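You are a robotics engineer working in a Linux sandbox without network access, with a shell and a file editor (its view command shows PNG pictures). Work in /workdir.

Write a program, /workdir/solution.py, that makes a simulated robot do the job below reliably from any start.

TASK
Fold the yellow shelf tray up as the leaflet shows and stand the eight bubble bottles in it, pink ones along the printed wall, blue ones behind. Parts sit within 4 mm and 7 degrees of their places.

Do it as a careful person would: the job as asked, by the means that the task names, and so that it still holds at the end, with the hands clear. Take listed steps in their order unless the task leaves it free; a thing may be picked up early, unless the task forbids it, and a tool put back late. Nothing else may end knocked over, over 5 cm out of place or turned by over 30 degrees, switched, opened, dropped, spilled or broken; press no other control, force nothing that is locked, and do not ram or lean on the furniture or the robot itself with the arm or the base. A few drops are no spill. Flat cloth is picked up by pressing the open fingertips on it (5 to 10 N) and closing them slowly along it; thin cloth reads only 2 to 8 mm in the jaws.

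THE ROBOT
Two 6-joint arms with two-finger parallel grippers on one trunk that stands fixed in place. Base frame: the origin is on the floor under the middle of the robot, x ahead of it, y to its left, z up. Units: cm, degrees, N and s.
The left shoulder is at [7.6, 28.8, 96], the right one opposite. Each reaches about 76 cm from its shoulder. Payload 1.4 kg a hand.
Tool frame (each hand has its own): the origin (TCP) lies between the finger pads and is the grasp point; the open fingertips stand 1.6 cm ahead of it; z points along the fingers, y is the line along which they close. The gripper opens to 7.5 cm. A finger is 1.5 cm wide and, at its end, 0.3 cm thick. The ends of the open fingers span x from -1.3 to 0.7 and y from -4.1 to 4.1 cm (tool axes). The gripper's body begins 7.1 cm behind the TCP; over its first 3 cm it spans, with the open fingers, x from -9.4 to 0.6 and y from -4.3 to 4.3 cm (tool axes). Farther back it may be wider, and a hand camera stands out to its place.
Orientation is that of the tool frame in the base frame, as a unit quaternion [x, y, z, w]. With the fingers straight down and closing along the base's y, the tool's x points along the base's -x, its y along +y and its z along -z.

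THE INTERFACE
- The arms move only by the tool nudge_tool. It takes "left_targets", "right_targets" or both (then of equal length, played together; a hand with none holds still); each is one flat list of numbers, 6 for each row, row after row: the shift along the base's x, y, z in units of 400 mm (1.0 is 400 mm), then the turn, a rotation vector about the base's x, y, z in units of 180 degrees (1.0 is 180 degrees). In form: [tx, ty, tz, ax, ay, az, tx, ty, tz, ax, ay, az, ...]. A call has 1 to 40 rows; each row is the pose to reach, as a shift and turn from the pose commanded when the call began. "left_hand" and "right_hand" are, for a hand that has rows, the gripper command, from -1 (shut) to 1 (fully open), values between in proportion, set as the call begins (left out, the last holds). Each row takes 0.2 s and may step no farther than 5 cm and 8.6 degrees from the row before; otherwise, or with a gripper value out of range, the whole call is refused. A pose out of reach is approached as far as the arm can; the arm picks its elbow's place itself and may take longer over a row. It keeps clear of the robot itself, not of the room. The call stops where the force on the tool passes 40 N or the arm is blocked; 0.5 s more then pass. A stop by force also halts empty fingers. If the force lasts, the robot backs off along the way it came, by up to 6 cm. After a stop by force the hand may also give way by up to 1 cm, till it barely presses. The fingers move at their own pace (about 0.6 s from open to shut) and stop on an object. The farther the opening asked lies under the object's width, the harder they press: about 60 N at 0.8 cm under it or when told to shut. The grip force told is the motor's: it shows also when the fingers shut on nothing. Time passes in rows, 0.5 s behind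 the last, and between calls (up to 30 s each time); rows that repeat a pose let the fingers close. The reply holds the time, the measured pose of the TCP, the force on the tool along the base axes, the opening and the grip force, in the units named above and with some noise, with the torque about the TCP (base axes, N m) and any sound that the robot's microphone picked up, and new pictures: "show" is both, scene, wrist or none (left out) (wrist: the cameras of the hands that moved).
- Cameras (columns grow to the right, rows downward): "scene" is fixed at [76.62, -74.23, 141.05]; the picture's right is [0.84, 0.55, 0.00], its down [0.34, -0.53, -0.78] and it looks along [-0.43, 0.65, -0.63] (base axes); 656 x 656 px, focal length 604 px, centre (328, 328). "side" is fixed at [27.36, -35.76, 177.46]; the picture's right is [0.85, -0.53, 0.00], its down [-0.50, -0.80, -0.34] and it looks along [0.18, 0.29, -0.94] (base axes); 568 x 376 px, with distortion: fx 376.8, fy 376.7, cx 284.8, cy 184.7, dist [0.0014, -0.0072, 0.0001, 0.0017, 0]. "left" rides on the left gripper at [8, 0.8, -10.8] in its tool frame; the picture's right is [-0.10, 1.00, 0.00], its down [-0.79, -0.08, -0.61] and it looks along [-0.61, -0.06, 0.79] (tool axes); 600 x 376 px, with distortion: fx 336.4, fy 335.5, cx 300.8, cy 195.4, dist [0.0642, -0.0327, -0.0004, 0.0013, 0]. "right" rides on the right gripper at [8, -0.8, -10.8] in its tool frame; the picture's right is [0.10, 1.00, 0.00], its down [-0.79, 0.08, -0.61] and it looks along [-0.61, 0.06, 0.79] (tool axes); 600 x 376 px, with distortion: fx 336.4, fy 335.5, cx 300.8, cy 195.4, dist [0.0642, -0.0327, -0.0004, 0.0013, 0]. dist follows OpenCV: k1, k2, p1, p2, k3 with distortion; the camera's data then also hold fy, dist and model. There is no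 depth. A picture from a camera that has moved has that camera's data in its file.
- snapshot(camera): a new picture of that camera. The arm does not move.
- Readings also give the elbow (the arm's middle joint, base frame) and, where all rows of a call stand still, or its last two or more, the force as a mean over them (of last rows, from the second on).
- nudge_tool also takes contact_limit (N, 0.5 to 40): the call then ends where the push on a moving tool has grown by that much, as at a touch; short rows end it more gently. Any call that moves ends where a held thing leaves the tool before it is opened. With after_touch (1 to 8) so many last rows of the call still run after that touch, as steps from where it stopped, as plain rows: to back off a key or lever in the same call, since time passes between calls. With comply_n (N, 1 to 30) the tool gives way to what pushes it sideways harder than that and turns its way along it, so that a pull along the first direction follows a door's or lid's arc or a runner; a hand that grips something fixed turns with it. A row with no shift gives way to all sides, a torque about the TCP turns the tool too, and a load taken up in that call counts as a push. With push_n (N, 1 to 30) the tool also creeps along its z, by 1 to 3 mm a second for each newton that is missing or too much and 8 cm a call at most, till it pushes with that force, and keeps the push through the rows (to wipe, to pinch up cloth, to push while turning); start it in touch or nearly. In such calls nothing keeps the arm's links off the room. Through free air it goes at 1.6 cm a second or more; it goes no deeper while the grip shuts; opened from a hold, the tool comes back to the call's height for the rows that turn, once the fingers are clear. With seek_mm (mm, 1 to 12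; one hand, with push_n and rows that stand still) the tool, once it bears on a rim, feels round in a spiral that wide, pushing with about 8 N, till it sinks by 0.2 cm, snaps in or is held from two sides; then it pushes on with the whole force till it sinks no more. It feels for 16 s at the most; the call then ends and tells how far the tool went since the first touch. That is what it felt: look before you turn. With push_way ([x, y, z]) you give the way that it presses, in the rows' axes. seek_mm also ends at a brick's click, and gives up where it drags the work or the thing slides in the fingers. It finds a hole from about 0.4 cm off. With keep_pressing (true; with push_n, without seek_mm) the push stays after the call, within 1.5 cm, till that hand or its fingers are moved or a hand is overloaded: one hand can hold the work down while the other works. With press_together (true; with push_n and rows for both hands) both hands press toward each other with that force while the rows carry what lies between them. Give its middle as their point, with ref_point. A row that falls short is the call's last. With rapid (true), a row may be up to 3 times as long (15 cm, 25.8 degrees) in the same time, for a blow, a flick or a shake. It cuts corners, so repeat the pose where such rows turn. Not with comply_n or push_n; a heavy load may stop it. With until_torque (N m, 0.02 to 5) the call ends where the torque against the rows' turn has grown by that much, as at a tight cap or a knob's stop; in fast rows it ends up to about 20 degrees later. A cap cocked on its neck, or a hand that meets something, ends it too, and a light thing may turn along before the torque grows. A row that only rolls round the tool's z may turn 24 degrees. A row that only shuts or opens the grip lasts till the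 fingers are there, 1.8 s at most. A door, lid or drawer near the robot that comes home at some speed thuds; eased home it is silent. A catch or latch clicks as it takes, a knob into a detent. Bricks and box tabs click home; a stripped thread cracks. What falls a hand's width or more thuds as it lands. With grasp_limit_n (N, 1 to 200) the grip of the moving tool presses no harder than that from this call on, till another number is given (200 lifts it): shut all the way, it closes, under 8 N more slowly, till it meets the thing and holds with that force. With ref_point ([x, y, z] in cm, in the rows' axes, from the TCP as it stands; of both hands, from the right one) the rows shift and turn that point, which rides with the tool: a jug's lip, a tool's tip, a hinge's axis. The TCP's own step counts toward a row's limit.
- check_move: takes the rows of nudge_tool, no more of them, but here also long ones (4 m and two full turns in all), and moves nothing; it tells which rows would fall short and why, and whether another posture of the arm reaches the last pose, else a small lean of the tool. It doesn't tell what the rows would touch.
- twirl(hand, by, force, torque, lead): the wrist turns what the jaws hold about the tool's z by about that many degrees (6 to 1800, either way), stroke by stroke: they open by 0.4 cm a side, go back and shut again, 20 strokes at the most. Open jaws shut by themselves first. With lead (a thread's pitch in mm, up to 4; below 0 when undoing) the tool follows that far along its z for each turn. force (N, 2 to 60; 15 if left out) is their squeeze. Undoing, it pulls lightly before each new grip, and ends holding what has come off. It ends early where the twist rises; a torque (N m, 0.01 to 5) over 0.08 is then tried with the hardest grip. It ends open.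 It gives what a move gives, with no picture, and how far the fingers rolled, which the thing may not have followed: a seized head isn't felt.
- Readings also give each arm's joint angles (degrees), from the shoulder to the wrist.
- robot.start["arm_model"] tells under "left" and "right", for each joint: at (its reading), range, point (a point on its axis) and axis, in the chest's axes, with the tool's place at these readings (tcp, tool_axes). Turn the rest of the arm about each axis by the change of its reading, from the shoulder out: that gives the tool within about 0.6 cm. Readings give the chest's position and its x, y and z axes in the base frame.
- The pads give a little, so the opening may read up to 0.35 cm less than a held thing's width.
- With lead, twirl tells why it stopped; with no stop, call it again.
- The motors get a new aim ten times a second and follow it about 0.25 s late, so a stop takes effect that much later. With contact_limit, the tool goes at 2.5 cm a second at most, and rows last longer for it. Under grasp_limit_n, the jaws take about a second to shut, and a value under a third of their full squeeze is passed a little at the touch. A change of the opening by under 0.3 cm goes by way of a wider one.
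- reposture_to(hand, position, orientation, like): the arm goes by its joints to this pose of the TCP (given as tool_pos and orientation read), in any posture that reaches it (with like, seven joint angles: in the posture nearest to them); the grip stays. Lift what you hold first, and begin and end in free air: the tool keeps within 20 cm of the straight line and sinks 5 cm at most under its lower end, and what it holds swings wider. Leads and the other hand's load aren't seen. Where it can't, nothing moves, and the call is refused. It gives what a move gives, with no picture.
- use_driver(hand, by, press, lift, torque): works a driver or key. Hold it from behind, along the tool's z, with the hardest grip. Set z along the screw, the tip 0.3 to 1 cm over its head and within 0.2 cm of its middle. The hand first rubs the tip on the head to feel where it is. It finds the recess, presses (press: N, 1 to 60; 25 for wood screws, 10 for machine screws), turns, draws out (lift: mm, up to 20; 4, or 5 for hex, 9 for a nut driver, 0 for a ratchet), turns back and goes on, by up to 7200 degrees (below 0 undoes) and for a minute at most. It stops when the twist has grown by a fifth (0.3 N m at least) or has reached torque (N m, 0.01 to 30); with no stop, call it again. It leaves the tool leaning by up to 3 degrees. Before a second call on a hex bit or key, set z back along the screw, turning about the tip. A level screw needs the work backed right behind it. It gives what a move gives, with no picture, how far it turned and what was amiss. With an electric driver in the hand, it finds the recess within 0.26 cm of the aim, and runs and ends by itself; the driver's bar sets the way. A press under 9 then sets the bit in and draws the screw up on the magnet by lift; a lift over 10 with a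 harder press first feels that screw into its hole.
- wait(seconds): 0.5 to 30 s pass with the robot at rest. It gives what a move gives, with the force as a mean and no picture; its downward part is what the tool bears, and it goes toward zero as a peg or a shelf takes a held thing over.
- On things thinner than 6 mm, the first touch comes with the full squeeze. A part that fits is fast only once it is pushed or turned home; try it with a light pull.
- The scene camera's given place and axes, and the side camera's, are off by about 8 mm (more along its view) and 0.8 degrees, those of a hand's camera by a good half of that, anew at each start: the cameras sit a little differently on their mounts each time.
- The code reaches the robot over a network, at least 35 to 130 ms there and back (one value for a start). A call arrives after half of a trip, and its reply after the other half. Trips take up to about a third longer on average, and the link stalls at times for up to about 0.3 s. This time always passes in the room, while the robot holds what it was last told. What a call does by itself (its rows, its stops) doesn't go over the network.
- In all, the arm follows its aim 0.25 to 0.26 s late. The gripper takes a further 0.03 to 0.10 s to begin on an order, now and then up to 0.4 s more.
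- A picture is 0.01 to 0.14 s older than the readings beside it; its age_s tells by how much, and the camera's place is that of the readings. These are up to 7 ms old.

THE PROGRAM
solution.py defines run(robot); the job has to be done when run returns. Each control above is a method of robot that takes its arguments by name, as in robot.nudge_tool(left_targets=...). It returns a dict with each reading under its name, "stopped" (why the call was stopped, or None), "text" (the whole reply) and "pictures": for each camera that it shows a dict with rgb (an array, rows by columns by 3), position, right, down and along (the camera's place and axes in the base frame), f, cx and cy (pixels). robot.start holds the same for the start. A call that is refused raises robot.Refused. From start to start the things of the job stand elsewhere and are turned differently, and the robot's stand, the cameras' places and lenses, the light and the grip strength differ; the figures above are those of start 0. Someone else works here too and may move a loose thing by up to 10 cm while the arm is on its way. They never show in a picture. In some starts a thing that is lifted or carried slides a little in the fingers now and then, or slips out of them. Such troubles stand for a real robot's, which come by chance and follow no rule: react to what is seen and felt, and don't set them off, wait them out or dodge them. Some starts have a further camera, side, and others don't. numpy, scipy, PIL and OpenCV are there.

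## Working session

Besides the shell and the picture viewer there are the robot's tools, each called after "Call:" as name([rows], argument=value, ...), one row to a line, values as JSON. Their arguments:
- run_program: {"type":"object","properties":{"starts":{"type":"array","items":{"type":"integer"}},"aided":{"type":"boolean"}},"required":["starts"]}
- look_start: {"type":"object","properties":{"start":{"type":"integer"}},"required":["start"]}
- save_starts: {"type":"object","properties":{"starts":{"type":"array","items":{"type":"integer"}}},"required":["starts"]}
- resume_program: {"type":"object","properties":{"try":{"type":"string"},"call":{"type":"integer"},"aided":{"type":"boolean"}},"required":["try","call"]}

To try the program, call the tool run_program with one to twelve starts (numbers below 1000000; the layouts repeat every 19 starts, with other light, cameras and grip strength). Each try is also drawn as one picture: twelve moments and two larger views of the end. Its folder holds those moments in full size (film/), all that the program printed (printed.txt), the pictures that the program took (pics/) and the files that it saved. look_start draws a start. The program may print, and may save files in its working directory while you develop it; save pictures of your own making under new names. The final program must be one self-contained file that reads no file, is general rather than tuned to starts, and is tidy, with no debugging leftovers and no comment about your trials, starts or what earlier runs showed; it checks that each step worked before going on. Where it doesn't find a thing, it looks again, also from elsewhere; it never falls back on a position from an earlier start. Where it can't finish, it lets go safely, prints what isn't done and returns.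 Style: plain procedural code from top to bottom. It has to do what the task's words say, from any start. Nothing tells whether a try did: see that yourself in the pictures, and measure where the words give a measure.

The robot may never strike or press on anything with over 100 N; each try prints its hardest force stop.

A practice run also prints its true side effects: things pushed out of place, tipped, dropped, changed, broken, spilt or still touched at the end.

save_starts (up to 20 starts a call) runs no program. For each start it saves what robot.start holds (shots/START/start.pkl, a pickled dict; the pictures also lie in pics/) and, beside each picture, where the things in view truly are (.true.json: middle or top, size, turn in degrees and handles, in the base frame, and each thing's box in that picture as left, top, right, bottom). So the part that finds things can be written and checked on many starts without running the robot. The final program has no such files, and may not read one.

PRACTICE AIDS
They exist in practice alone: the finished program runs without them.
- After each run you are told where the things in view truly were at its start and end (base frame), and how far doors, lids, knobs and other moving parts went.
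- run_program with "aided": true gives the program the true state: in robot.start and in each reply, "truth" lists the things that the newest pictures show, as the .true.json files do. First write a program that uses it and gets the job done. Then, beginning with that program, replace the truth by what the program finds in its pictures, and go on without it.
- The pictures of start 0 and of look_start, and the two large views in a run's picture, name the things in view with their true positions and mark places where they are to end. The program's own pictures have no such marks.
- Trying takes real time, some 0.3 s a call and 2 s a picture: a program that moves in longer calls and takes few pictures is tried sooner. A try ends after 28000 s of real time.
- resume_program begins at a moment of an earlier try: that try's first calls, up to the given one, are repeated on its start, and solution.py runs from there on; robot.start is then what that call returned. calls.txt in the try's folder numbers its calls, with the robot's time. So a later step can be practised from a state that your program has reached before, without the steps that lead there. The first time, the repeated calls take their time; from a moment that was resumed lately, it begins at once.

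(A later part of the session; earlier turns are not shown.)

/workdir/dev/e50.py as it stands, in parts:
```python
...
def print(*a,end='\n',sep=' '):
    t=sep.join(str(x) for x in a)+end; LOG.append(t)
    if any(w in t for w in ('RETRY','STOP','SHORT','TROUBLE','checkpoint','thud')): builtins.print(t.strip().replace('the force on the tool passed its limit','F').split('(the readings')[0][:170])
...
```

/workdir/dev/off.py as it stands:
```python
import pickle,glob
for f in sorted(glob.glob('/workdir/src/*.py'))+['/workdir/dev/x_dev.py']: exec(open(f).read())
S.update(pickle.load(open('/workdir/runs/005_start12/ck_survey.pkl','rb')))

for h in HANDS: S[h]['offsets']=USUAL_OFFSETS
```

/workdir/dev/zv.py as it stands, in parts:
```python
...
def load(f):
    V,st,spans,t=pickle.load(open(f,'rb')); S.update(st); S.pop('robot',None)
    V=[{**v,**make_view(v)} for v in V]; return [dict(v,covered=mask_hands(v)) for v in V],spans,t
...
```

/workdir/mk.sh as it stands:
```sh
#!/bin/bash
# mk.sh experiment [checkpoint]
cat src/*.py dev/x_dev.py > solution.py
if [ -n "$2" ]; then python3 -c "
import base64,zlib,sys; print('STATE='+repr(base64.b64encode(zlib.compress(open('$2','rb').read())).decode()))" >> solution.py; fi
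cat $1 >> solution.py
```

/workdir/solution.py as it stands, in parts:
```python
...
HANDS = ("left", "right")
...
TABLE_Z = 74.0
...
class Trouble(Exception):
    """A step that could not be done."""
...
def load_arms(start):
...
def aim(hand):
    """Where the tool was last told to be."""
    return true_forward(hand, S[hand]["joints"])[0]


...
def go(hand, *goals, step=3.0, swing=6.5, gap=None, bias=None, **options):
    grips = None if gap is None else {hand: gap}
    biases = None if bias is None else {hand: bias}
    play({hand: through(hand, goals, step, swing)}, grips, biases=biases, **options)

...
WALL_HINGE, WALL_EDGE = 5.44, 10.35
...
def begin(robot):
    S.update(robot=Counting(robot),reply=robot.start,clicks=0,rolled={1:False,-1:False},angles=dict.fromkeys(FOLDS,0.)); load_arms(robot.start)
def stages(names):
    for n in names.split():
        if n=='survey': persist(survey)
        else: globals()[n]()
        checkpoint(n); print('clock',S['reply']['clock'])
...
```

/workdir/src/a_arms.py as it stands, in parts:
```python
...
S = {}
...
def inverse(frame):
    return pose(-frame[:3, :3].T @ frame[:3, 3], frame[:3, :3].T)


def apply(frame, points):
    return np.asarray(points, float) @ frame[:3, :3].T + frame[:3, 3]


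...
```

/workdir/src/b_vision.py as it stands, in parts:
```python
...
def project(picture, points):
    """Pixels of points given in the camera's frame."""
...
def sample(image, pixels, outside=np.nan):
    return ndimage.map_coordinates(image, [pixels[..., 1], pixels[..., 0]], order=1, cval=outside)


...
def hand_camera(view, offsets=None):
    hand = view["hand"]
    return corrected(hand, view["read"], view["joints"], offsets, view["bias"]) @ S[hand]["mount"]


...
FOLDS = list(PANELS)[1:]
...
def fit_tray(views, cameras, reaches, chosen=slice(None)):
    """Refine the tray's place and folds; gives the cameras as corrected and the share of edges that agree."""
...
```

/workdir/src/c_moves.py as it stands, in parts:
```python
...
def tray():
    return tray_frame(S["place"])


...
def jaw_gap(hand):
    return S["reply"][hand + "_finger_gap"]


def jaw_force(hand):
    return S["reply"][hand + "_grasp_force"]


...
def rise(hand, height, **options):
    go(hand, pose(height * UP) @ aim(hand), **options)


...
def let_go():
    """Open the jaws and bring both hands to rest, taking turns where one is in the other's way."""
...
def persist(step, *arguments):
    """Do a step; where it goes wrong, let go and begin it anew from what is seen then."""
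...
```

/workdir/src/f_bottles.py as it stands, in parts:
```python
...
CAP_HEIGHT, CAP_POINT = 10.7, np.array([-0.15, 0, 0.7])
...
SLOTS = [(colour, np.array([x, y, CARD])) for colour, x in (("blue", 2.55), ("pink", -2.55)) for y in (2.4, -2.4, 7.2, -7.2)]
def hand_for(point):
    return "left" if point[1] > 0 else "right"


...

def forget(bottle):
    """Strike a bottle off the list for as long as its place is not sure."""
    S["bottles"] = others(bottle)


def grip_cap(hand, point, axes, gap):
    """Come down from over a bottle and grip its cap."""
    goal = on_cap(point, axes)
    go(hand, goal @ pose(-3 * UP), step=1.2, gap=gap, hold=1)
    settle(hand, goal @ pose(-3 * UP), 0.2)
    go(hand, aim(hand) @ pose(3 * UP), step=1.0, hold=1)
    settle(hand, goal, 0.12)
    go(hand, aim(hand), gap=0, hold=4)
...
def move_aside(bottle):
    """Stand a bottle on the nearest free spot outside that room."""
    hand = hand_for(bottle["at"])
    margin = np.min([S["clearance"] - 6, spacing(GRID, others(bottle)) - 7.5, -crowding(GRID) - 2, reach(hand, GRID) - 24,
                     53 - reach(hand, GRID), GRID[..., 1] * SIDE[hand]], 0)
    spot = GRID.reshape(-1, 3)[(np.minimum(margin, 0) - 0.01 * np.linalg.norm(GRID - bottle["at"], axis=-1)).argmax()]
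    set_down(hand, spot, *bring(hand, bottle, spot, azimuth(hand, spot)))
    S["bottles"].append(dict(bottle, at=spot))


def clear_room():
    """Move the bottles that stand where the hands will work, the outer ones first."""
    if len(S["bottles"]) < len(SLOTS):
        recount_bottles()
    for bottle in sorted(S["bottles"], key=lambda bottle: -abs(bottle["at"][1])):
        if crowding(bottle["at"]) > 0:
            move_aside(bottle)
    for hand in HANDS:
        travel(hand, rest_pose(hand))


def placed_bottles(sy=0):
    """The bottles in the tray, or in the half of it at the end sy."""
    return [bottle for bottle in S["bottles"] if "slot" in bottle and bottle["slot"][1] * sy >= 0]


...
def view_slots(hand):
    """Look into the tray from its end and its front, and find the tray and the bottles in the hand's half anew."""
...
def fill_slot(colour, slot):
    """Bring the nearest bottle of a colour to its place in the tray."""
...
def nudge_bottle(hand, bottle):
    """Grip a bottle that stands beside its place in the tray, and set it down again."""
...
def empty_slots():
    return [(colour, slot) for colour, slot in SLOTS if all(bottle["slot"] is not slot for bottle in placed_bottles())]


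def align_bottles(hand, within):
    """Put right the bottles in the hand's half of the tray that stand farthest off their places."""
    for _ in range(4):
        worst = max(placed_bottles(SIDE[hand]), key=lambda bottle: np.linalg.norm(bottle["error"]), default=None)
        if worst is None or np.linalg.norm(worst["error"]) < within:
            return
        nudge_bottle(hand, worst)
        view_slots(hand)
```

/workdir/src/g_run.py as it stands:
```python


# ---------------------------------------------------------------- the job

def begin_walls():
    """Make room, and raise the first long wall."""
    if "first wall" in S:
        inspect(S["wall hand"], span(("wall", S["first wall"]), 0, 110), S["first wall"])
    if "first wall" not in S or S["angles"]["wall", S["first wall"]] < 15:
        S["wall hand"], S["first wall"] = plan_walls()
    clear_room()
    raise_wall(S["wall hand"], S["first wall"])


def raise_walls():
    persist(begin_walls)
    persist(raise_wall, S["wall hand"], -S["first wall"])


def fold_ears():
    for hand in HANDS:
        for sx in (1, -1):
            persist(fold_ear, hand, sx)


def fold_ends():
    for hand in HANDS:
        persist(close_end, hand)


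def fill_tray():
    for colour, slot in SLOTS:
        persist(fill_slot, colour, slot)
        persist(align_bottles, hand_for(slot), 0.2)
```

View /workdir/start0/pics/000_scene.png

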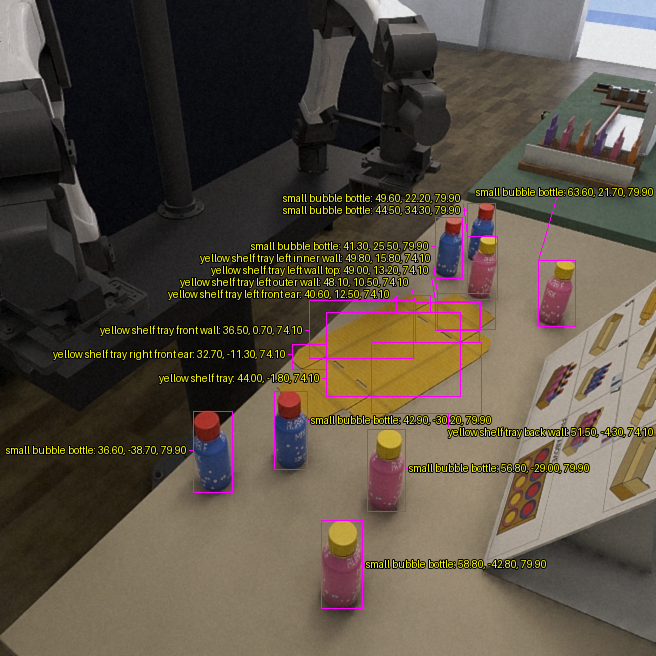

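```bash
cd /workdir; ls runs/122_start0 | head -40 | tr '\n' ' '; cat dev/zs.py; cat dev/ws3.py
```

```text
calls.txt ck_fill_tray.pkl ck_fold_ears.pkl ck_fold_ends.pkl ck_raise_walls.pkl ck_survey.pkl film film.png grip_115.pkl grip_49.pkl grip_524.pkl grip_561.pkl grip_635.pkl grip_691.pkl grip_72.pkl grip_728.pkl grip_787.pkl grip_843.pkl grip_877.pkl grip_95.pkl jaws_118.pkl jaws_52.pkl jaws_527.pkl jaws_564.pkl jaws_638.pkl jaws_694.pkl jaws_731.pkl jaws_75.pkl jaws_790.pkl jaws_846.pkl jaws_880.pkl jaws_98.pkl log.txt pics printed.txt slots_516.pkl slots_545.pkl slots_550.pkl slots_582.pkl slots_602.pkl exec(open('/workdir/dev/zv.py').read().split("if __name__")[0])
ims=[]
for f in sys.argv[1:]:
    V,_,t=load(f); v=V[0]
    cams,share=fit_tray(V,[hand_camera(v)],(24,14,8,4,3))
    print(f,share,S['place'],{NAME[k]:round(float(a)) for k,a in S['angles'].items()},[ (x['name'][18:],x.get('now')) for x in t if 'front wall' in x['name'] or 'back wall' in x['name']])
    ims.append(zoom(v,cams[0],(170,0,400,200),2.5))
cv2.imwrite('pics/a.png',np.vstack(ims))
__name__='x'; exec(open('/workdir/dev/zb.py').read())
def measure(V,use,useb=None):
    for reaches in (24, 14, 8), (14, 8, 4, 3):
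        S["angles"] = {name: 87.7 if name[0] in ("wall", "top") else 89.7 for name in FOLDS}
        W=[V[i] for i in use]
        cams, share = fit_tray(W, [hand_camera(v) for v in W], reaches)
        for v,c in zip(W,cams): mask_caps(v,c)
    out={}
    sy=SIDE[V[0]['hand']]
    for b in placed_bottles(sy):
        k=[i for i in range(len(W)) if useb is None or use[i] in useb]
        fr,n=fit_bottle([W[i] for i in k],[cams[i] for i in k],b['colour'],pose(apply(tray(),b['slot']+b['error'])),STANDING)
        e=terror(b['slot'])
        if len(e): out[b['slot'][0],abs(b['slot'][1])]=((apply(inverse(tray()),fr[:3,3])-b['slot'])[:2]-e)*[1,sy]
    return out
files=[]
for d in sys.argv[1:]:
    F=sorted(glob.glob(d+'/slots_*.pkl'),key=lambda f:int(f.split('_')[-1][:-4])); files+=F[3::4]
for use,useb in (((0,1),None),((0,1),(0,)),((0,1),(1,)),((0,),None),((1,),None)):
    R={}
    for f in files:
        V,_,t=load(f); S['reply']={'truth':t}
        for k,e in measure(V,use,useb).items(): R.setdefault(k,[]).append(e)
    print(use,useb,*[f'{k} {np.mean(v,0)} ±{np.std(v,0)}'.replace('np.float64','') for k,v in R.items()])
```

```bash
cd /workdir; cat dev/zv.py; cat dev/zb.py | head -30; cat > dev/wp.py <<'E'
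__name__='x'; exec(open('/workdir/dev/zb.py').read())
ims=[]
for d in sys.argv[1:]:
    F=sorted(glob.glob(d+'/slots_*.pkl'),key=lambda f:int(f.split('_')[-1][:-4]))
    for f in F[:1]:
        V,_,t=load(f)
        for reaches in (24, 14, 8), (14, 8, 4, 3):
            S["angles"] = {name: 87.7 if name[0] in ("wall", "top") else 89.7 for name in FOLDS}
            cams, share = fit_tray(V, [hand_camera(v) for v in V], reaches)
        v,c=V[1],cams[1]
        P=np.array([(-5.65,y,z) for y in np.arange(-9,9.1,.5) for z in (1.2,2,2.8,3.6)])
        px=project(v,apply(inverse(c)@tray(),P))
        ok=sample(v['covered'],px,1)<.5
        print(f,ok.mean(),sample(v['card'].astype(float),px,0)[ok].mean(),np.percentile(sample(v['yellow'],px,0)[ok],[10,50,90]))
        im=v['rgb'][...,::-1].copy()
        for p in px[ok][::3]: cv2.circle(im,tuple(p.astype(int)),0,(0,255,0),-1)
        ims.append(im)
cv2.imwrite('pics/a.png',np.vstack([np.hstack(ims[i:i+2]) for i in range(0,len(ims),2)]))
E
python3 dev/wp.py runs/122_start{0,1,2,3}
```

```text
# zv.py file x,y,w,h [name=angle ...] : zoomed replay of a look
exec(open('/workdir/dev/off.py').read())
import sys
def load(f):
    V,st,spans,t=pickle.load(open(f,'rb')); S.update(st); S.pop('robot',None)
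    V=[{**v,**make_view(v)} for v in V]; return [dict(v,covered=mask_hands(v)) for v in V],spans,t
def zoom(v,cam,box,k=3,reach=4):
    x,y,w,h=box
    im=cv2.resize((255*(v['rgb'][y:y+h,x:x+w,::-1]/255.)**.7).astype('u1'),None,fx=k,fy=k,interpolation=cv2.INTER_CUBIC)
    fr=inverse(cam)@tray_frame(S['place']); m,n=match_edges(v,fr,S['angles'],reach)
    P=project(v,carry(panel_maps(fr,S['angles'])[m[0]],m[1]))
    T=lambda p:tuple(np.round((p-[x,y]+.5)*k-.5).astype(int))
    for p,q in zip(P,m[2]): cv2.line(im,T(p),T(q),(0,0,255),1); cv2.circle(im,T(p),2,(255,0,0),-1)
    return im
if __name__=='__main__':
    ims=[]
    for a in sys.argv[1:]:
        f,box,*ang=a.split(':'); V,spans,t=load(f)
        for s in ang: n,x=s.split('='); S['angles'][KEYS[n]]=float(x); spans=None
        sup=track(V,spans); cams,sup=fit_tray(V,[hand_camera(v) for v in V],(8,4,3))
        print(sup,S['place']-[*t['T'][0][:2],t['T'][1]+90],{NAME[k]:round(float(v)) for k,v in S['angles'].items()})
        ims.append(zoom(V[0],cams[0],tuple(map(int,box.split(',')))))
    cv2.imwrite('pics/a.png',np.vstack(ims))
exec(open('/workdir/dev/zv.py').read().split("if __name__")[0])
def drawb(v,cam,frame,colour,box=(170,0,260,340),k=1.5,reach=4):
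    x,y,w,h=box
    rgb=v['rgb'].copy(); rgb[v['covered']>0]//=2
    im=cv2.resize((255*(rgb[y:y+h,x:x+w,::-1]/255.)**.6).astype('u1'),None,fx=k,fy=k,interpolation=cv2.INTER_CUBIC)
    fr=inverse(cam)@frame; T=lambda p:tuple(np.round((p-[x,y]+.5)*k-.5).astype(int))
    for p in project(v,apply(fr,bottle_outline(fr)[0])): cv2.circle(im,T(p),1,(255,255,255),-1)
    pts,found,_=match_bottle(v,fr,colour,reach)
    for p,q in zip(project(v,apply(fr,pts)),found): cv2.line(im,T(p),T(q),(0,0,255),1); cv2.circle(im,T(p),2,(0,255,0),-1)
    return im
if __name__=='__main__':
    ims=[]
    for f in sys.argv[1:]:
        V,(colour,prior),t=load(f); v=V[0]; cam=hand_camera(v)
        frame,n=fit_bottle(V,[cam],colour,prior,np.array([.4,.4,.1,0,0,0]) if "grip" in f else DANGLING)
        B=[b for b in t if 'bottle' in b['name']]; mid=apply(frame,5.9*UP); b=min(B,key=lambda b:np.linalg.norm(b['centre']-mid))
        print(f.split('/')[-1],n,mid-b['centre'],b['tilt'],np.degrees(rotvec(frame[:3,:3]))[:2])
        ims.append(drawb(v,cam,frame,colour))
    while len(ims)%4: ims.append(ims[0]*0)
    cv2.imwrite('pics/a.png',np.vstack([np.hstack(ims[i:i+4]) for i in range(0,len(ims),4)]))
runs/122_start0/slots_516.pkl 1.0 0.11938545559769405 [-0.03  0.08  0.35]
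runs/122_start1/slots_489.pkl 1.0 0.10229969768254009 [-0.17 -0.01  0.27]
runs/122_start2/slots_568.pkl 1.0 0.1030264705303456 [0.03 0.11 0.32]
runs/122_start3/slots_539.pkl 1.0 0.12458323732601133 [-0.13  0.02  0.34]
```

View /workdir/pics/a.png

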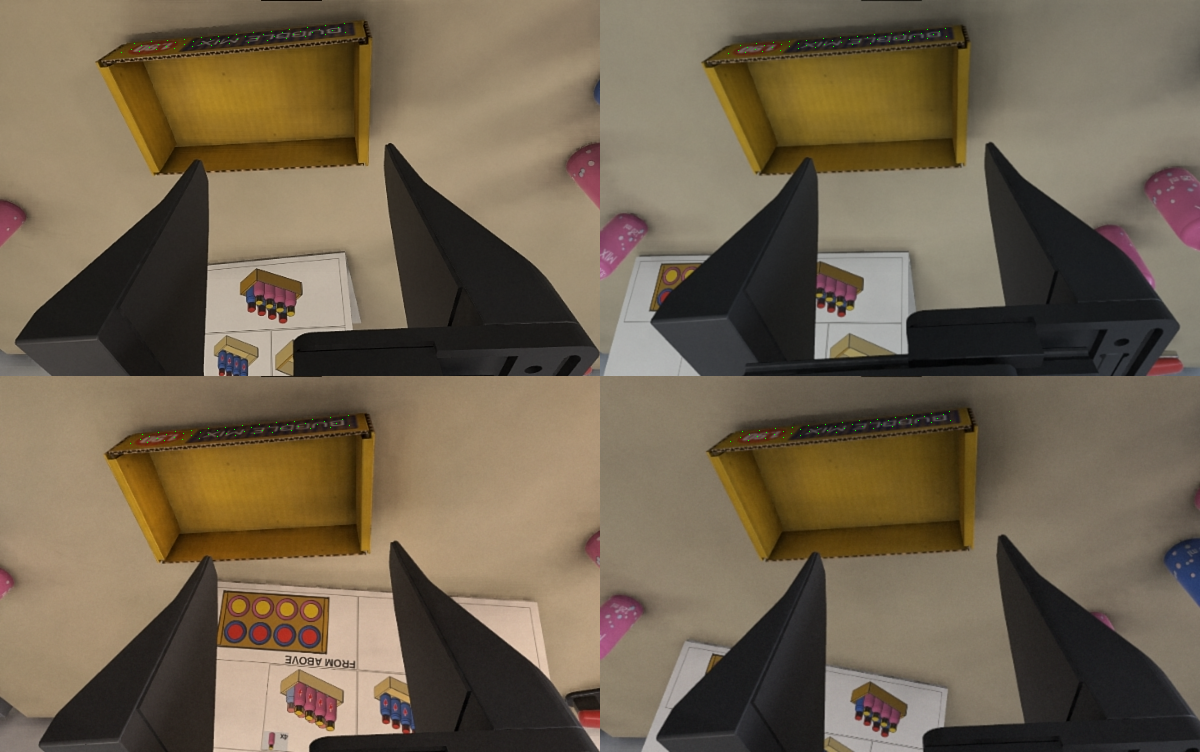

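```bash
cd /workdir; python3 - <<'E'
import re
def sub(path,a,b):
    s=open(path).read(); assert s.count(a)==1,(path,a,s.count(a)); open(path,'w').write(s.replace(a,b))
f='src/f_bottles.py'
sub(f,'''            forget(bottle)
    return views

''','''            forget(bottle)
    return views[1], cameras[1]


def plan_slots():
    """The bottles' places: the pink row lies along the front wall unless that shows plain card outside."""
    view, camera = view_slots("left")
    face = [(-WALL_HINGE - 0.2, y, z) for y in range(-9, 10) for z in (1.2, 2.0, 2.8, 3.6)]
    plain = sample(view["card"] * 1.0, project(view, apply(inverse(camera) @ tray(), face)), 0).mean() > 0.65
    S["slots"] = [(colour, slot * [-1 if plain else 1, 1, 1]) for colour, slot in SLOTS]

''')
sub(f,'''    return [(colour, slot) for colour, slot in SLOTS if all(bottle["slot"] is not slot for bottle in placed_bottles())]
''','''    return [(colour, slot) for colour, slot in S["slots"] if all((bottle["slot"] != slot).any() for bottle in placed_bottles())]
''')
sub(f,'''    hand = hand_for(bottle["at"])
    view_slots(hand)
''','''    hand = hand_for(bottle["at"])
    tidy_half(hand, 0.35)
''')
sub(f,'''        nudge_bottle(hand, worst)
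        view_slots(hand)
''','''        nudge_bottle(hand, worst)
        view_slots(hand)


def tidy_half(hand, within):
    view_slots(hand)
    align_bottles(hand, within)
''')
g='src/g_run.py'
s=open(g).read()
s=s[:s.index('def fill_tray')]+'''def fill_next():
    for colour, slot in empty_slots()[:1]:
        fill_slot(colour, slot)
        align_bottles(hand_for(slot), 0.22)


def fill_tray():
    """Fill the places one by one, then look both halves over and make good what has moved meanwhile."""
    persist(plan_slots)
    for _ in range(3):
        for _ in empty_slots():
            persist(fill_next)
        for hand in HANDS:
            persist(tidy_half, hand, 0.25)
        if not empty_slots() and all(np.linalg.norm(bottle["error"]) < 0.35 for bottle in placed_bottles()):
            return
    raise Trouble("not every bottle stands in its place")


def run(robot):
    S.clear()
    S.update(robot=robot, reply=robot.start, clicks=0, rolled={1: False, -1: False}, angles=dict.fromkeys(FOLDS, 0.0))
    load_arms(robot.start)
    steps = [("finding the things", lambda: persist(survey)), ("raising the long walls", raise_walls),
             ("folding the ears in", fold_ears), ("closing the end walls", fold_ends), ("standing the bottles in", fill_tray)]
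    try:
        while steps:
            steps[0][1]()
            steps.pop(0)
    except Trouble as trouble:
        print(f"Gave up because {trouble}. Not done: {', '.join(name for name, _ in steps)}.")
    let_go()
'''
open(g,'w').write(s)
c='src/c_moves.py'
sub(c,'''    for hand in HANDS:
        S[hand]["holds"] = False
        with suppress(Halted):
            go(hand, aim(hand), gap=jaw_gap(hand) + 2.5, hold=3)
''','''    for hand in HANDS:
        if S[hand]["holds"] and jaw_gap(hand) > 2 and jaw_force(hand) > 5:
            with suppress(Trouble):
                rise(hand, TABLE_Z + CAP_HEIGHT + 0.7 - aim(hand)[2, 3], step=0.5, contact_limit=12)
        S[hand]["holds"] = False
        with suppress(Trouble):
            go(hand, aim(hand), gap=jaw_gap(hand) + 2.5, hold=3)
''')
E
cat > dev/e50.py <<'E'
import builtins
LOG=[]
def print(*a,end='\n',sep=' '):
    t=sep.join(str(x) for x in a)+end; LOG.append(t)
    if any(w in t for w in ('RETRY','STOP','SHORT','TROUBLE','thud','recount')): builtins.print(f"@{S['robot'].n}",t.strip().replace('the force on the tool passed its limit','F').split('(the readings')[0][:130])
def run(robot):
    try:
        begin(robot); stages('survey raise_walls fold_ears fold_ends fill_tray')
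    except Trouble as e: print('TROUBLE',e)
    except Exception:
        import traceback; builtins.print(traceback.format_exc()[-700:])
    finally:
        open('log.txt','w').write(''.join(LOG))
    let_go()
E
./mk.sh dev/e50.py; python3 -c "exec(open('solution.py').read())"
```

```text
(no output)
```

Call:
run_program(starts=[23,24,25,26,27,28], aided=true)

```text
start 23: the program ran to its end; ended at 1567 s after 965 calls; force stops 1, the hardest at 40 N; side effects: none; picture: runs/124_start23/film.png
truly, at the start (base frame, cm): yellow shelf tray middle [48.9, 7.8, 74.1], turned -65.0 degrees; small bubble bottle middle [36.8, 36.1, 79.9], turned 3.0 degrees; small bubble bottle middle [40.0, -19.9, 79.9], turned 102.0 degrees; small bubble bottle middle [40.9, 49.3, 79.9], turned 117.0 degrees; small bubble bottle middle [44.9, -38.5, 79.9], turned 76.0 degrees; small bubble bottle middle [52.0, -22.8, 79.9], turned -81.0 degrees; small bubble bottle middle [58.7, 30.4, 79.9], turned 2.0 degrees; small bubble bottle middle [57.6, -32.4, 79.9], turned -15.0 degrees; small bubble bottle middle [62.1, 38.5, 79.9], turned 36.0 degrees; yellow shelf tray left inner wall middle [41.0, 24.6, 74.1], turned to -0.0 degrees (shut 90.0, open 0.0); yellow shelf tray left wall top middle [42.2, 22.1, 74.1], turned to -0.0 degrees (shut 90.0, open 0.0); yellow shelf tray left outer wall middle [43.4, 19.6, 74.1], turned to 0.0 degrees (shut 90.0, open 0.0); yellow shelf tray left front ear middle [36.5, 15.9, 74.1], turned to -0.0 degrees (shut 90.0, open 0.0); yellow shelf tray left back ear middle [50.6, 22.4, 74.1], turned to 0.0 degrees (shut 90.0, open 0.0)
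truly, at the end (base frame, cm): yellow shelf tray middle [42.2, 2.8, 74.1], turned -90.0 degrees; small bubble bottle middle [44.9, 5.3, 80.2], turned -8.0 degrees; small bubble bottle middle [44.9, 0.2, 80.2], turned 88.0 degrees; small bubble bottle middle [44.8, 10.0, 80.2], turned 88.0 degrees; small bubble bottle middle [45.0, -4.4, 80.2], turned 91.0 degrees; small bubble bottle middle [39.7, -4.4, 80.2], turned -87.0 degrees; small bubble bottle middle [39.8, 5.1, 80.2], turned 1.0 degrees; small bubble bottle middle [39.8, 0.2, 80.2], turned -10.0 degrees; small bubble bottle middle [39.8, 9.9, 80.2], turned 28.0 degrees; yellow shelf tray left wall top middle [42.2, 13.0, 79.0], turned to 92.8 degrees (shut 90.0, open 0.0); yellow shelf tray left front ear middle [39.0, 13.0, 76.5], turned to 89.4 degrees (shut 90.0, open 0.0); yellow shelf tray left outer wall middle [42.2, 13.3, 76.6], turned to 89.4 degrees (shut 90.0, open 0.0); yellow shelf tray left inner wall middle [42.2, 12.6, 76.6], turned to 86.4 degrees (shut 90.0, open 0.0); yellow shelf tray right wall top middle [42.3, -7.5, 79.0], turned to 93.4 degrees (shut 90.0, open 0.0); yellow shelf tray right front ear middle [39.2, -7.5, 76.5], turned to 89.4 degrees (shut 90.0, open 0.0); yellow shelf tray left back ear middle [45.4, 13.0, 76.6], turned to 89.4 degrees (shut 90.0, open 0.0)
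truly, parts that move: yellow shelf tray left inner wall turns from 90 (shut) to 0 (open) degrees: -0 at the start, -0 to 105.8 on the way, 86.4 at the end; yellow shelf tray left wall top turns from 90 (shut) to 0 (open) degrees: -0 at the start, -0 to 98.9 on the way, 92.8 at the end; yellow shelf tray left outer wall turns from 90 (shut) to 0 (open) degrees: 0 at the start, 0 to 90.5 on the way, 89.4 at the end; yellow shelf tray left front ear turns from 90 (shut) to 0 (open) degrees: -0 at the start, -17 to 150.8 on the way, 89.4 at the end; yellow shelf tray left back ear turns from 90 (shut) to 0 (open) degrees: 0 at the start, -24 to 141 on the way, 89.4 at the end; yellow shelf tray front wall turns from 90 (shut) to 0 (open) degrees: -0 at the start, -0 to 144.1 on the way, 88.4 at the end; yellow shelf tray right front ear turns from 90 (shut) to 0 (open) degrees: 0 at the start, -5.7 to 148.3 on the way, 89.4 at the end; yellow shelf tray back wall turns from 90 (shut) to 0 (open) degrees: -0 at the start, -0 to 146.8 on the way, 86.2 at the end
@168 STOP call 168 stopped in row 6 (right hand): F at 40 N 
@168 RETRY begin_walls () stopped in row 6 (right hand): F at 40 N

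start 24: the program ran to its end; ended at 444 s after 315 calls; force stops 0; side effects: none; picture: runs/124_start24/film.png
truly, at the start (base frame, cm): yellow shelf tray middle [31.8, 4.7, 74.1], turned -99.0 degrees; small bubble bottle middle [20.5, 18.7, 79.9], turned 11.0 degrees; small bubble bottle middle [27.7, -31.1, 79.9], turned 19.0 degrees; small bubble bottle middle [42.5, 30.4, 79.9], turned 26.0 degrees; small bubble bottle middle [22.9, -41.5, 79.9], turned 67.0 degrees; small bubble bottle middle [35.6, -28.0, 79.9], turned -17.0 degrees; small bubble bottle middle [28.9, 32.7, 79.9], turned -12.0 degrees; small bubble bottle middle [50.2, -37.7, 79.9], turned 52.0 degrees; small bubble bottle middle [47.6, 39.1, 79.9], turned 43.0 degrees; yellow shelf tray left outer wall middle [33.8, 17.6, 74.1], turned to 0.0 degrees (shut 90.0, open 0.0); yellow shelf tray left front ear middle [26.0, 18.3, 74.1], turned to -0.0 degrees (shut 90.0, open 0.0); yellow shelf tray left wall top middle [34.2, 20.3, 74.1], turned to -0.0 degrees (shut 90.0, open 0.0); yellow shelf tray left inner wall middle [34.6, 23.0, 74.1], turned to -0.0 degrees (shut 90.0, open 0.0); yellow shelf tray front wall middle [24.0, 5.9, 74.1], turned to -0.0 degrees (shut 90.0, open 0.0); yellow shelf tray left back ear middle [41.4, 16.0, 74.1], turned to 0.0 degrees (shut 90.0, open 0.0); yellow shelf tray back wall middle [39.6, 3.5, 74.1], turned to -0.0 degrees (shut 90.0, open 0.0)
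truly, at the end (base frame, cm): yellow shelf tray middle [31.8, 4.7, 74.1], turned -99.0 degrees; small bubble bottle middle [20.5, 18.7, 79.9], turned 11.0 degrees; small bubble bottle middle [30.6, -34.9, 79.9], turned 10.0 degrees; small bubble bottle middle [41.6, 35.1, 79.9], turned 33.0 degrees; small bubble bottle middle [22.9, -41.5, 79.9], turned 67.0 degrees; small bubble bottle middle [38.2, -34.9, 79.9], turned -30.0 degrees; small bubble bottle middle [31.1, 36.6, 79.9], turned -4.0 degrees; small bubble bottle middle [50.2, -37.7, 79.9], turned 52.0 degrees; small bubble bottle middle [47.6, 39.1, 79.9], turned 43.0 degrees; yellow shelf tray left inner wall middle [34.6, 23.0, 74.1], turned to -0.0 degrees (shut 90.0, open 0.0); yellow shelf tray left wall top middle [34.2, 20.3, 74.1], turned to -0.0 degrees (shut 90.0, open 0.0); yellow shelf tray left front ear middle [26.0, 18.3, 74.1], turned to -0.0 degrees (shut 90.0, open 0.0); yellow shelf tray left outer wall middle [33.8, 17.6, 74.1], turned to 0.0 degrees (shut 90.0, open 0.0); yellow shelf tray right inner wall middle [29.0, -13.6, 74.1], turned to -0.0 degrees (shut 90.0, open 0.0); yellow shelf tray left back ear middle [41.4, 16.0, 74.1], turned to 0.0 degrees (shut 90.0, open 0.0); yellow shelf tray right wall top middle [29.4, -10.9, 74.1], turned to -0.0 degrees (shut 90.0, open 0.0)
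truly, parts that move: yellow shelf tray left outer wall turns from 90 (shut) to 0 (open) degrees: 0 at the start, 0 to 0 on the way, 0 at the end; yellow shelf tray left front ear turns from 90 (shut) to 0 (open) degrees: -0 at the start, -0 to -0 on the way, -0 at the end; yellow shelf tray left wall top turns from 90 (shut) to 0 (open) degrees: -0 at the start, -0 to -0 on the way, -0 at the end; yellow shelf tray left inner wall turns from 90 (shut) to 0 (open) degrees: -0 at the start, -0 to -0 on the way, -0 at the end; yellow shelf tray front wall turns from 90 (shut) to 0 (open) degrees: -0 at the start, -0 to -0 on the way, -0 at the end; yellow shelf tray left back ear turns from 90 (shut) to 0 (open) degrees: 0 at the start, 0 to 0 on the way, 0 at the end; yellow shelf tray back wall turns from 90 (shut) to 0 (open) degrees: -0 at the start, -0 to -0 on the way, -0 at the end; yellow shelf tray right inner wall turns from 90 (shut) to 0 (open) degrees: -0 at the start, -0 to -0 on the way, -0 at the end
@131 RETRY begin_walls () a bottle was not where it had been seen
@163 recount [('blue', array([40.89, 34.98])), ('blue', array([ 22.05, -41.52])), ('blue', array([ 29.71, -35.02])), ('blue', array([19
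@168 RETRY begin_walls () a bottle was not where it had been seen
@199 recount [('blue', array([40.92, 34.98])), ('blue', array([ 22.04, -41.57])), ('blue', array([ 29.69, -35.05])), ('blue', array([19
@204 RETRY begin_walls () a bottle was not where it had been seen
@235 recount [('blue', array([40.91, 35.04])), ('blue', array([ 22.06, -41.54])), ('blue', array([ 29.7 , -34.98])), ('blue', array([19
@240 RETRY begin_walls () a bottle was not where it had been seen
@271 recount [('blue', array([40.92, 34.98])), ('blue', array([ 22.04, -41.57])), ('blue', array([ 29.7 , -35.04])), ('blue', array([19
@276 RETRY begin_walls () a bottle was not where it had been seen
@307 recount [('blue', array([40.89, 34.99])), ('blue', array([ 22.06, -41.58])), ('blue', array([ 29.73, -35.09])), ('blue', array([19
@312 RETRY begin_walls () a bottle was not where it had been seen
@312 TROUBLE a bottle was not where it had been seen

start 25: the program ran to its end; ended at 1782 s after 1111 calls; force stops 1, the hardest at 40 N; side effects: none; picture: runs/124_start25/film.png
truly, at the start (base frame, cm): yellow shelf tray middle [41.6, -8.6, 74.1], turned -94.0 degrees; small bubble bottle middle [33.7, 24.2, 79.9], turned -27.0 degrees; small bubble bottle middle [31.3, -30.0, 79.9], turned 11.0 degrees; small bubble bottle middle [31.7, 32.2, 79.9], turned -132.0 degrees; small bubble bottle middle [32.2, -43.9, 79.9], turned -48.0 degrees; small bubble bottle middle [46.5, -34.3, 79.9], turned -44.0 degrees; small bubble bottle middle [56.8, 24.8, 79.9], turned 75.0 degrees; small bubble bottle middle [44.2, -43.7, 79.9], turned 5.0 degrees; small bubble bottle middle [43.2, 23.1, 79.9], turned 45.0 degrees; yellow shelf tray left front ear middle [34.8, 4.5, 74.1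], turned to -0.0 degrees (shut 90.0, open 0.0); yellow shelf tray right front ear middle [32.9, -20.6, 74.1], turned to 0.0 degrees (shut 90.0, open 0.0); yellow shelf tray right wall top middle [40.5, -24.4, 74.1], turned to -0.0 degrees (shut 90.0, open 0.0); yellow shelf tray right outer wall middle [40.7, -21.6, 74.1], turned to 0.0 degrees (shut 90.0, open 0.0); yellow shelf tray right inner wall middle [40.3, -27.1, 74.1], turned to -0.0 degrees (shut 90.0, open 0.0); yellow shelf tray left wall top middle [42.8, 7.1, 74.1], turned to -0.0 degrees (shut 90.0, open 0.0); yellow shelf tray left outer wall middle [42.6, 4.3, 74.1], turned to 0.0 degrees (shut 90.0, open 0.0)
truly, at the end (base frame, cm): yellow shelf tray middle [41.9, 2.0, 74.1], turned -90.0 degrees; small bubble bottle middle [44.5, 4.4, 80.2], turned -15.0 degrees; small bubble bottle middle [44.5, -5.3, 80.2], turned 10.0 degrees; small bubble bottle middle [44.4, 9.3, 80.2], turned -139.0 degrees; small bubble bottle middle [44.5, -0.6, 80.2], turned -19.0 degrees; small bubble bottle middle [39.3, -0.4, 80.2], turned -36.0 degrees; small bubble bottle middle [39.3, 9.3, 80.2], turned 80.0 degrees; small bubble bottle middle [39.4, -5.1, 80.2], turned 27.0 degrees; small bubble bottle middle [39.4, 4.6, 80.2], turned 54.0 degrees; yellow shelf tray left wall top middle [41.9, 12.3, 79.1], turned to 87.6 degrees (shut 90.0, open 0.0); yellow shelf tray left front ear middle [38.7, 12.3, 76.5], turned to 89.4 degrees (shut 90.0, open 0.0); yellow shelf tray left outer wall middle [41.9, 12.6, 76.6], turned to 89.4 degrees (shut 90.0, open 0.0); yellow shelf tray left inner wall middle [41.9, 11.9, 76.7], turned to 91.6 degrees (shut 90.0, open 0.0); yellow shelf tray left back ear middle [45.1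, 12.2, 76.6], turned to 89.4 degrees (shut 90.0, open 0.0); yellow shelf tray right wall top middle [41.8, -8.2, 79.0], turned to 90.8 degrees (shut 90.0, open 0.0); yellow shelf tray right outer wall middle [41.8, -8.5, 76.6], turned to 89.4 degrees (shut 90.0, open 0.0)
truly, parts that move: yellow shelf tray left front ear turns from 90 (shut) to 0 (open) degrees: -0 at the start, -7.5 to 150.6 on the way, 89.4 at the end; yellow shelf tray right front ear turns from 90 (shut) to 0 (open) degrees: 0 at the start, -18.9 to 146.2 on the way, 89.4 at the end; yellow shelf tray right wall top turns from 90 (shut) to 0 (open) degrees: -0 at the start, -0 to 98.4 on the way, 90.8 at the end; yellow shelf tray right outer wall turns from 90 (shut) to 0 (open) degrees: 0 at the start, 0 to 90.5 on the way, 89.4 at the end; yellow shelf tray right inner wall turns from 90 (shut) to 0 (open) degrees: -0 at the start, -0 to 110.3 on the way, 88.4 at the end; yellow shelf tray left wall top turns from 90 (shut) to 0 (open) degrees: -0 at the start, -0 to 98.1 on the way, 87.6 at the end; yellow shelf tray left outer wall turns from 90 (shut) to 0 (open) degrees: 0 at the start, 0 to 90.5 on the way, 89.4 at the end; yellow shelf tray right back ear turns from 90 (shut) to 0 (open) degrees: -0 at the start, -22.4 to 139.2 on the way, 89.4 at the end
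@312 STOP call 312 stopped in row 3 (left hand): F at 40 N 
@312 RETRY raise_wall ('right', 1) stopped in row 3 (left hand): F at 40 N 
@323 RETRY raise_wall ('right', 1) the right arm cannot reach [48.4 -4.6 83. ]

start 26: the program ran to its end; ended at 529 s after 306 calls; force stops 0; side effects: none; picture: runs/124_start26/film.png
truly, at the start (base frame, cm): yellow shelf tray middle [37.9, 13.0, 74.1], turned -66.0 degrees; small bubble bottle middle [26.8, 35.5, 79.9], turned 19.0 degrees; small bubble bottle middle [32.6, -17.4, 79.9], turned -2.0 degrees; small bubble bottle middle [34.9, 52.3, 79.9], turned 23.0 degrees; small bubble bottle middle [28.8, -27.5, 79.9], turned 76.0 degrees; small bubble bottle middle [45.3, -17.2, 79.9], turned -61.0 degrees; small bubble bottle middle [29.7, 42.5, 79.9], turned -13.0 degrees; small bubble bottle middle [49.4, -33.4, 79.9], turned 26.0 degrees; small bubble bottle middle [46.8, 42.5, 79.9], turned -63.0 degrees; yellow shelf tray left outer wall middle [32.6, 24.8, 74.1], turned to 0.0 degrees (shut 90.0, open 0.0); yellow shelf tray left wall top middle [31.5, 27.4, 74.1], turned to -0.0 degrees (shut 90.0, open 0.0); yellow shelf tray left inner wall middle [30.3, 29.9, 74.1], turned to -0.0 degrees (shut 90.0, open 0.0); yellow shelf tray left front ear middle [25.7, 21.3, 74.1], turned to -0.0 degrees (shut 90.0, open 0.0); yellow shelf tray left back ear middle [39.9, 27.6, 74.1], turned to 0.0 degrees (shut 90.0, open 0.0); yellow shelf tray front wall middle [30.6, 9.8, 74.1], turned to -0.0 degrees (shut 90.0, open 0.0); yellow shelf tray back wall middle [45.1, 16.2, 74.1], turned to -0.0 degrees (shut 90.0, open 0.0)
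truly, at the end (base frame, cm): yellow shelf tray middle [40.8, -4.4, 74.1], turned -73.0 degrees; small bubble bottle middle [37.7, 44.6, 79.9], turned 29.0 degrees; small bubble bottle middle [39.2, -34.9, 79.9], turned -35.0 degrees; small bubble bottle middle [34.9, 52.3, 79.9], turned 23.0 degrees; small bubble bottle middle [29.5, -34.9, 79.9], turned 58.0 degrees; small bubble bottle middle [57.7, -34.8, 79.9], turned -84.0 degrees; small bubble bottle middle [29.7, 42.5, 79.9], turned -13.0 degrees; small bubble bottle middle [49.4, -33.4, 79.9], turned 26.0 degrees; small bubble bottle middle [46.8, 42.5, 79.9], turned -63.0 degrees; yellow shelf tray right front ear middle [38.9, -18.1, 76.4], turned to -5.4 degrees (shut 90.0, open 0.0); yellow shelf tray right inner wall middle [46.3, -22.1, 74.2], turned to -0.0 degrees (shut 90.0, open 0.0); yellow shelf tray left inner wall middle [35.3, 13.3, 74.2], turned to -0.0 degrees (shut 90.0, open 0.0); yellow shelf tray right wall top middle [45.5, -19.5, 74.2], turned to 0.0 degrees (shut 90.0, open 0.0); yellow shelf tray right outer wall middle [44.6, -16.8, 74.2], turned to 0.0 degrees (shut 90.0, open 0.0); yellow shelf tray left wall top middle [36.2, 10.7, 74.2], turned to -0.0 degrees (shut 90.0, open 0.0); yellow shelf tray left front ear middle [31.5, 5.9, 76.4], turned to -5.4 degrees (shut 90.0, open 0.0)
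truly, parts that move: yellow shelf tray left outer wall turns from 90 (shut) to 0 (open) degrees: 0 at the start, 0 to 0.5 on the way, 0.1 at the end; yellow shelf tray left wall top turns from 90 (shut) to 0 (open) degrees: -0 at the start, -0 to -0 on the way, -0 at the end; yellow shelf tray left inner wall turns from 90 (shut) to 0 (open) degrees: -0 at the start, -0 to -0 on the way, -0 at the end; yellow shelf tray left front ear turns from 90 (shut) to 0 (open) degrees: -0 at the start, -16.9 to 0.4 on the way, -5.4 at the end; yellow shelf tray left back ear turns from 90 (shut) to 0 (open) degrees: 0 at the start, -23.9 to 0 on the way, -10.4 at the end; yellow shelf tray front wall turns from 90 (shut) to 0 (open) degrees: -0 at the start, -0 to 144.1 on the way, 85.6 at the end; yellow shelf tray back wall turns from 90 (shut) to 0 (open) degrees: -0 at the start, -0 to 146.7 on the way, 70.1 at the end; yellow shelf tray right front ear turns from 90 (shut) to 0 (open) degrees: 0 at the start, -5.4 to 0.4 on the way, -5.4 at the end
@172 SHORT call 172 ['left hand out of reach, approached as far as the arm can: row 16 (row 16: the arm would meet the other arm; short
@172 RETRY begin_walls () a pose was out of reach
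@270 RETRY fold_ear ('left', 1) the right arm cannot reach [48.7 -9.2 85. ]
@279 RETRY fold_ear ('left', 1) the right arm cannot reach [ 45.3 -12.6  91.5]
@285 RETRY fold_ear ('left', 1) the right arm cannot reach [ 45.3 -12.7  91.5]
@291 RETRY fold_ear ('left', 1) the right arm cannot reach [ 45.2 -12.7  91.5]
@297 RETRY fold_ear ('left', 1) the right arm cannot reach [ 45.3 -12.7  91.5]
@303 RETRY fold_ear ('left', 1) the right arm cannot reach [ 45.3 -12.6  91.5]
@303 TROUBLE the right arm cannot reach [ 45.3 -12.6  91.5]

start 27: the program ran to its end; ended at 659 s after 397 calls; force stops 2, the hardest at 40 N; side effects: none; picture: runs/124_start27/film.png
truly, at the start (base frame, cm): yellow shelf tray middle [46.4, 6.6, 74.1], turned -59.0 degrees; small bubble bottle middle [33.0, 31.6, 79.9], turned 6.0 degrees; small bubble bottle middle [31.6, -22.3, 79.9], turned -3.0 degrees; small bubble bottle middle [38.5, 44.4, 79.9], turned 45.0 degrees; small bubble bottle middle [39.1, -37.4, 79.9], turned 22.0 degrees; small bubble bottle middle [50.3, -22.1, 79.9], turned -1.0 degrees; small bubble bottle middle [55.3, 23.5, 79.9], turned 30.0 degrees; small bubble bottle middle [48.8, -37.5, 79.9], turned 111.0 degrees; small bubble bottle middle [46.1, 32.1, 79.9], turned -146.0 degrees; yellow shelf tray right front ear middle [46.3, -8.2, 74.1], turned to 0.0 degrees (shut 90.0, open 0.0); yellow shelf tray left front ear middle [33.2, 13.3, 74.1], turned to -0.0 degrees (shut 90.0, open 0.0); yellow shelf tray left wall top middle [38.1, 20.1, 74.1], turned to -0.0 degrees (shut 90.0, open 0.0); yellow shelf tray left outer wall middle [39.6, 17.7, 74.1], turned to 0.0 degrees (shut 90.0, open 0.0); yellow shelf tray left inner wall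 middle [36.7, 22.4, 74.1], turned to -0.0 degrees (shut 90.0, open 0.0); yellow shelf tray front wall middle [39.6, 2.5, 74.1], turned to -0.0 degrees (shut 90.0, open 0.0); yellow shelf tray right outer wall middle [53.1, -4.5, 74.1], turned to 0.0 degrees (shut 90.0, open 0.0)
truly, at the end (base frame, cm): yellow shelf tray middle [41.1, -4.3, 74.1], turned -72.0 degrees; small bubble bottle middle [33.1, 34.6, 79.9], turned 12.0 degrees; small bubble bottle middle [31.8, -35.2, 79.9], turned -32.0 degrees; small bubble bottle middle [38.5, 44.4, 79.9], turned 45.0 degrees; small bubble bottle middle [39.1, -37.4, 79.9], turned 22.0 degrees; small bubble bottle middle [56.2, -35.1, 79.9], turned -17.0 degrees; small bubble bottle middle [58.0, 34.9, 79.9], turned 43.0 degrees; small bubble bottle middle [48.8, -37.5, 79.9], turned 111.0 degrees; small bubble bottle middle [50.3, 35.2, 79.9], turned -142.0 degrees; yellow shelf tray right front ear middle [39.4, -18.0, 76.4], turned to -4.8 degrees (shut 90.0, open 0.0); yellow shelf tray left inner wall middle [35.5, 13.3, 74.2], turned to -0.0 degrees (shut 90.0, open 0.0); yellow shelf tray right inner wall middle [46.8, -21.9, 74.2], turned to -0.1 degrees (shut 90.0, open 0.0); yellow shelf tray right wall top middle [46.0, -19.3, 74.2], turned to 0.1 degrees (shut 90.0, open 0.0); yellow shelf tray right outer wall middle [45.1, -16.7, 74.2], turned to 0.1 degrees (shut 90.0, open 0.0); yellow shelf tray left wall top middle [36.3, 10.7, 74.2], turned to -0.0 degrees (shut 90.0, open 0.0); yellow shelf tray left front ear middle [31.8, 5.9, 76.4], turned to -4.8 degrees (shut 90.0, open 0.0)
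truly, parts that move: yellow shelf tray right front ear turns from 90 (shut) to 0 (open) degrees: 0 at the start, -4.8 to 0.1 on the way, -4.8 at the end; yellow shelf tray left front ear turns from 90 (shut) to 0 (open) degrees: -0 at the start, -16.2 to 0.4 on the way, -4.8 at the end; yellow shelf tray left wall top turns from 90 (shut) to 0 (open) degrees: -0 at the start, -0.1 to -0 on the way, -0 at the end; yellow shelf tray left outer wall turns from 90 (shut) to 0 (open) degrees: 0 at the start, 0 to 0.4 on the way, 0.1 at the end; yellow shelf tray left inner wall turns from 90 (shut) to 0 (open) degrees: -0 at the start, -0 to -0 on the way, -0 at the end; yellow shelf tray front wall turns from 90 (shut) to 0 (open) degrees: -0 at the start, -0 to 143.8 on the way, 85.4 at the end; yellow shelf tray right outer wall turns from 90 (shut) to 0 (open) degrees: 0 at the start, 0 to 1.1 on the way, 0.1 at the end; yellow shelf tray left back ear turns from 90 (shut) to 0 (open) degrees: 0 at the start, -24.7 to 0.2 on the way, -10.9 at the end
@163 STOP call 163 stopped in row 4 (left hand): F at 40 N 
@163 RETRY begin_walls () stopped in row 4 (left hand): F at 40 N 
@247 STOP call 247 stopped in row 3 (right hand): F at 40 N 
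@247 RETRY begin_walls () stopped in row 3 (right hand): F at 40 N 
@361 RETRY fold_ear ('left', 1) the right arm cannot reach [49.  -8.8 84.8]
@370 RETRY fold_ear ('left', 1) the right arm cannot reach [ 45.3 -12.5  91.5]
@376 RETRY fold_ear ('left', 1) the right arm cannot reach [ 45.3 -12.5  91.5]
@382 RETRY fold_ear ('left', 1) the right arm cannot reach [ 45.4 -12.4  91.5]
@388 RETRY fold_ear ('left', 1) the right arm cannot reach [ 47.  -10.4  91. ]
@394 RETRY fold_ear ('left', 1) the right arm cannot reach [ 46.9 -10.4  91. ]
@394 TROUBLE the right arm cannot reach [ 46.9 -10.4  91. ]

start 28: the program ran to its end; ended at 1655 s after 1007 calls; force stops 2, the hardest at 40 N; side effects: none; picture: runs/124_start28/film.png
truly, at the start (base frame, cm): yellow shelf tray middle [48.9, 0.3, 74.1], turned -76.0 degrees; small bubble bottle middle [35.4, 29.1, 79.9], turned -3.0 degrees; small bubble bottle middle [41.8, -23.0, 79.9], turned 3.0 degrees; small bubble bottle middle [38.8, 36.5, 79.9], turned 11.0 degrees; small bubble bottle middle [40.8, -36.7, 79.9], turned 61.0 degrees; small bubble bottle middle [62.1, -27.0, 79.9], turned -52.0 degrees; small bubble bottle middle [60.6, 34.0, 79.9], turned -2.0 degrees; small bubble bottle middle [47.8, -36.8, 79.9], turned -11.0 degrees; small bubble bottle middle [62.8, 43.2, 79.9], turned -23.0 degrees; yellow shelf tray left inner wall middle [44.3, 18.3, 74.1], turned to -0.0 degrees (shut 90.0, open 0.0); yellow shelf tray right front ear middle [44.6, -13.8, 74.1], turned to 0.0 degrees (shut 90.0, open 0.0)
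truly, at the end (base frame, cm): yellow shelf tray middle [42.1, 1.8, 74.1], turned -90.0 degrees; small bubble bottle middle [44.8, 4.3, 80.2], turned -2.0 degrees; small bubble bottle middle [44.7, -0.6, 80.2], turned -6.0 degrees; small bubble bottle middle [44.7, 9.0, 80.2], turned 0.0 degrees; small bubble bottle middle [44.5, -5.4, 80.2], turned 74.0 degrees; small bubble bottle middle [39.4, -0.8, 80.2], turned -53.0 degrees; small bubble bottle middle [39.5, 4.3, 80.2], turned -7.0 degrees; small bubble bottle middle [39.8, -5.3, 80.2], turned 0.0 degrees; small bubble bottle middle [39.5, 9.0, 80.2], turned -37.0 degrees; yellow shelf tray left wall top middle [42.0, 12.1, 79.0], turned to 92.8 degrees (shut 90.0, open 0.0); yellow shelf tray left front ear middle [38.8, 12.0, 76.5], turned to 89.4 degrees (shut 90.0, open 0.0); yellow shelf tray left outer wall middle [42.0, 12.4, 76.6], turned to 89.4 degrees (shut 90.0, open 0.0); yellow shelf tray left inner wall middle [42.0, 11.7, 76.6], turned to 86.4 degrees (shut 90.0, open 0.0); yellow shelf tray right wall top middle [42.2, -8.4, 79.1], turned to 88.9 degrees (shut 90.0, open 0.0); yellow shelf tray left back ear middle [45.1, 12.1, 76.5], turned to 89.4 degrees (shut 90.0, open 0.0); yellow shelf tray right front ear middle [39.0, -8.4, 76.5], turned to 89.4 degrees (shut 90.0, open 0.0)
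truly, parts that move: yellow shelf tray left inner wall turns from 90 (shut) to 0 (open) degrees: -0 at the start, -0 to 110.3 on the way, 86.4 at the end; yellow shelf tray right front ear turns from 90 (shut) to 0 (open) degrees: 0 at the start, -6 to 145.2 on the way, 89.4 at the end; yellow shelf tray left wall top turns from 90 (shut) to 0 (open) degrees: -0 at the start, -0.1 to 97.8 on the way, 92.8 at the end; yellow shelf tray left front ear turns from 90 (shut) to 0 (open) degrees: -0 at the start, -17.2 to 151.3 on the way, 89.4 at the end; yellow shelf tray left outer wall turns from 90 (shut) to 0 (open) degrees: 0 at the start, 0 to 90.6 on the way, 89.4 at the end; yellow shelf tray right inner wall turns from 90 (shut) to 0 (open) degrees: -0 at the start, -0 to 111.2 on the way, 90.3 at the end; yellow shelf tray right wall top turns from 90 (shut) to 0 (open) degrees: -0 at the start, -0 to 99.4 on the way, 88.9 at the end; yellow shelf tray front wall turns from 90 (shut) to 0 (open) degrees: -0 at the start, -0 to 144.2 on the way, 88.8 at the end
@250 STOP call 250 stopped in row 12 (right hand): F at 40 N 
@250 RETRY raise_wall ('left', 1) stopped in row 12 (right hand): F at 40 N 
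@273 STOP call 273 stopped in row 13 (right hand): F at 40 N 
@273 RETRY raise_wall ('left', 1) stopped in row 13 (right hand): F at 40 N
```

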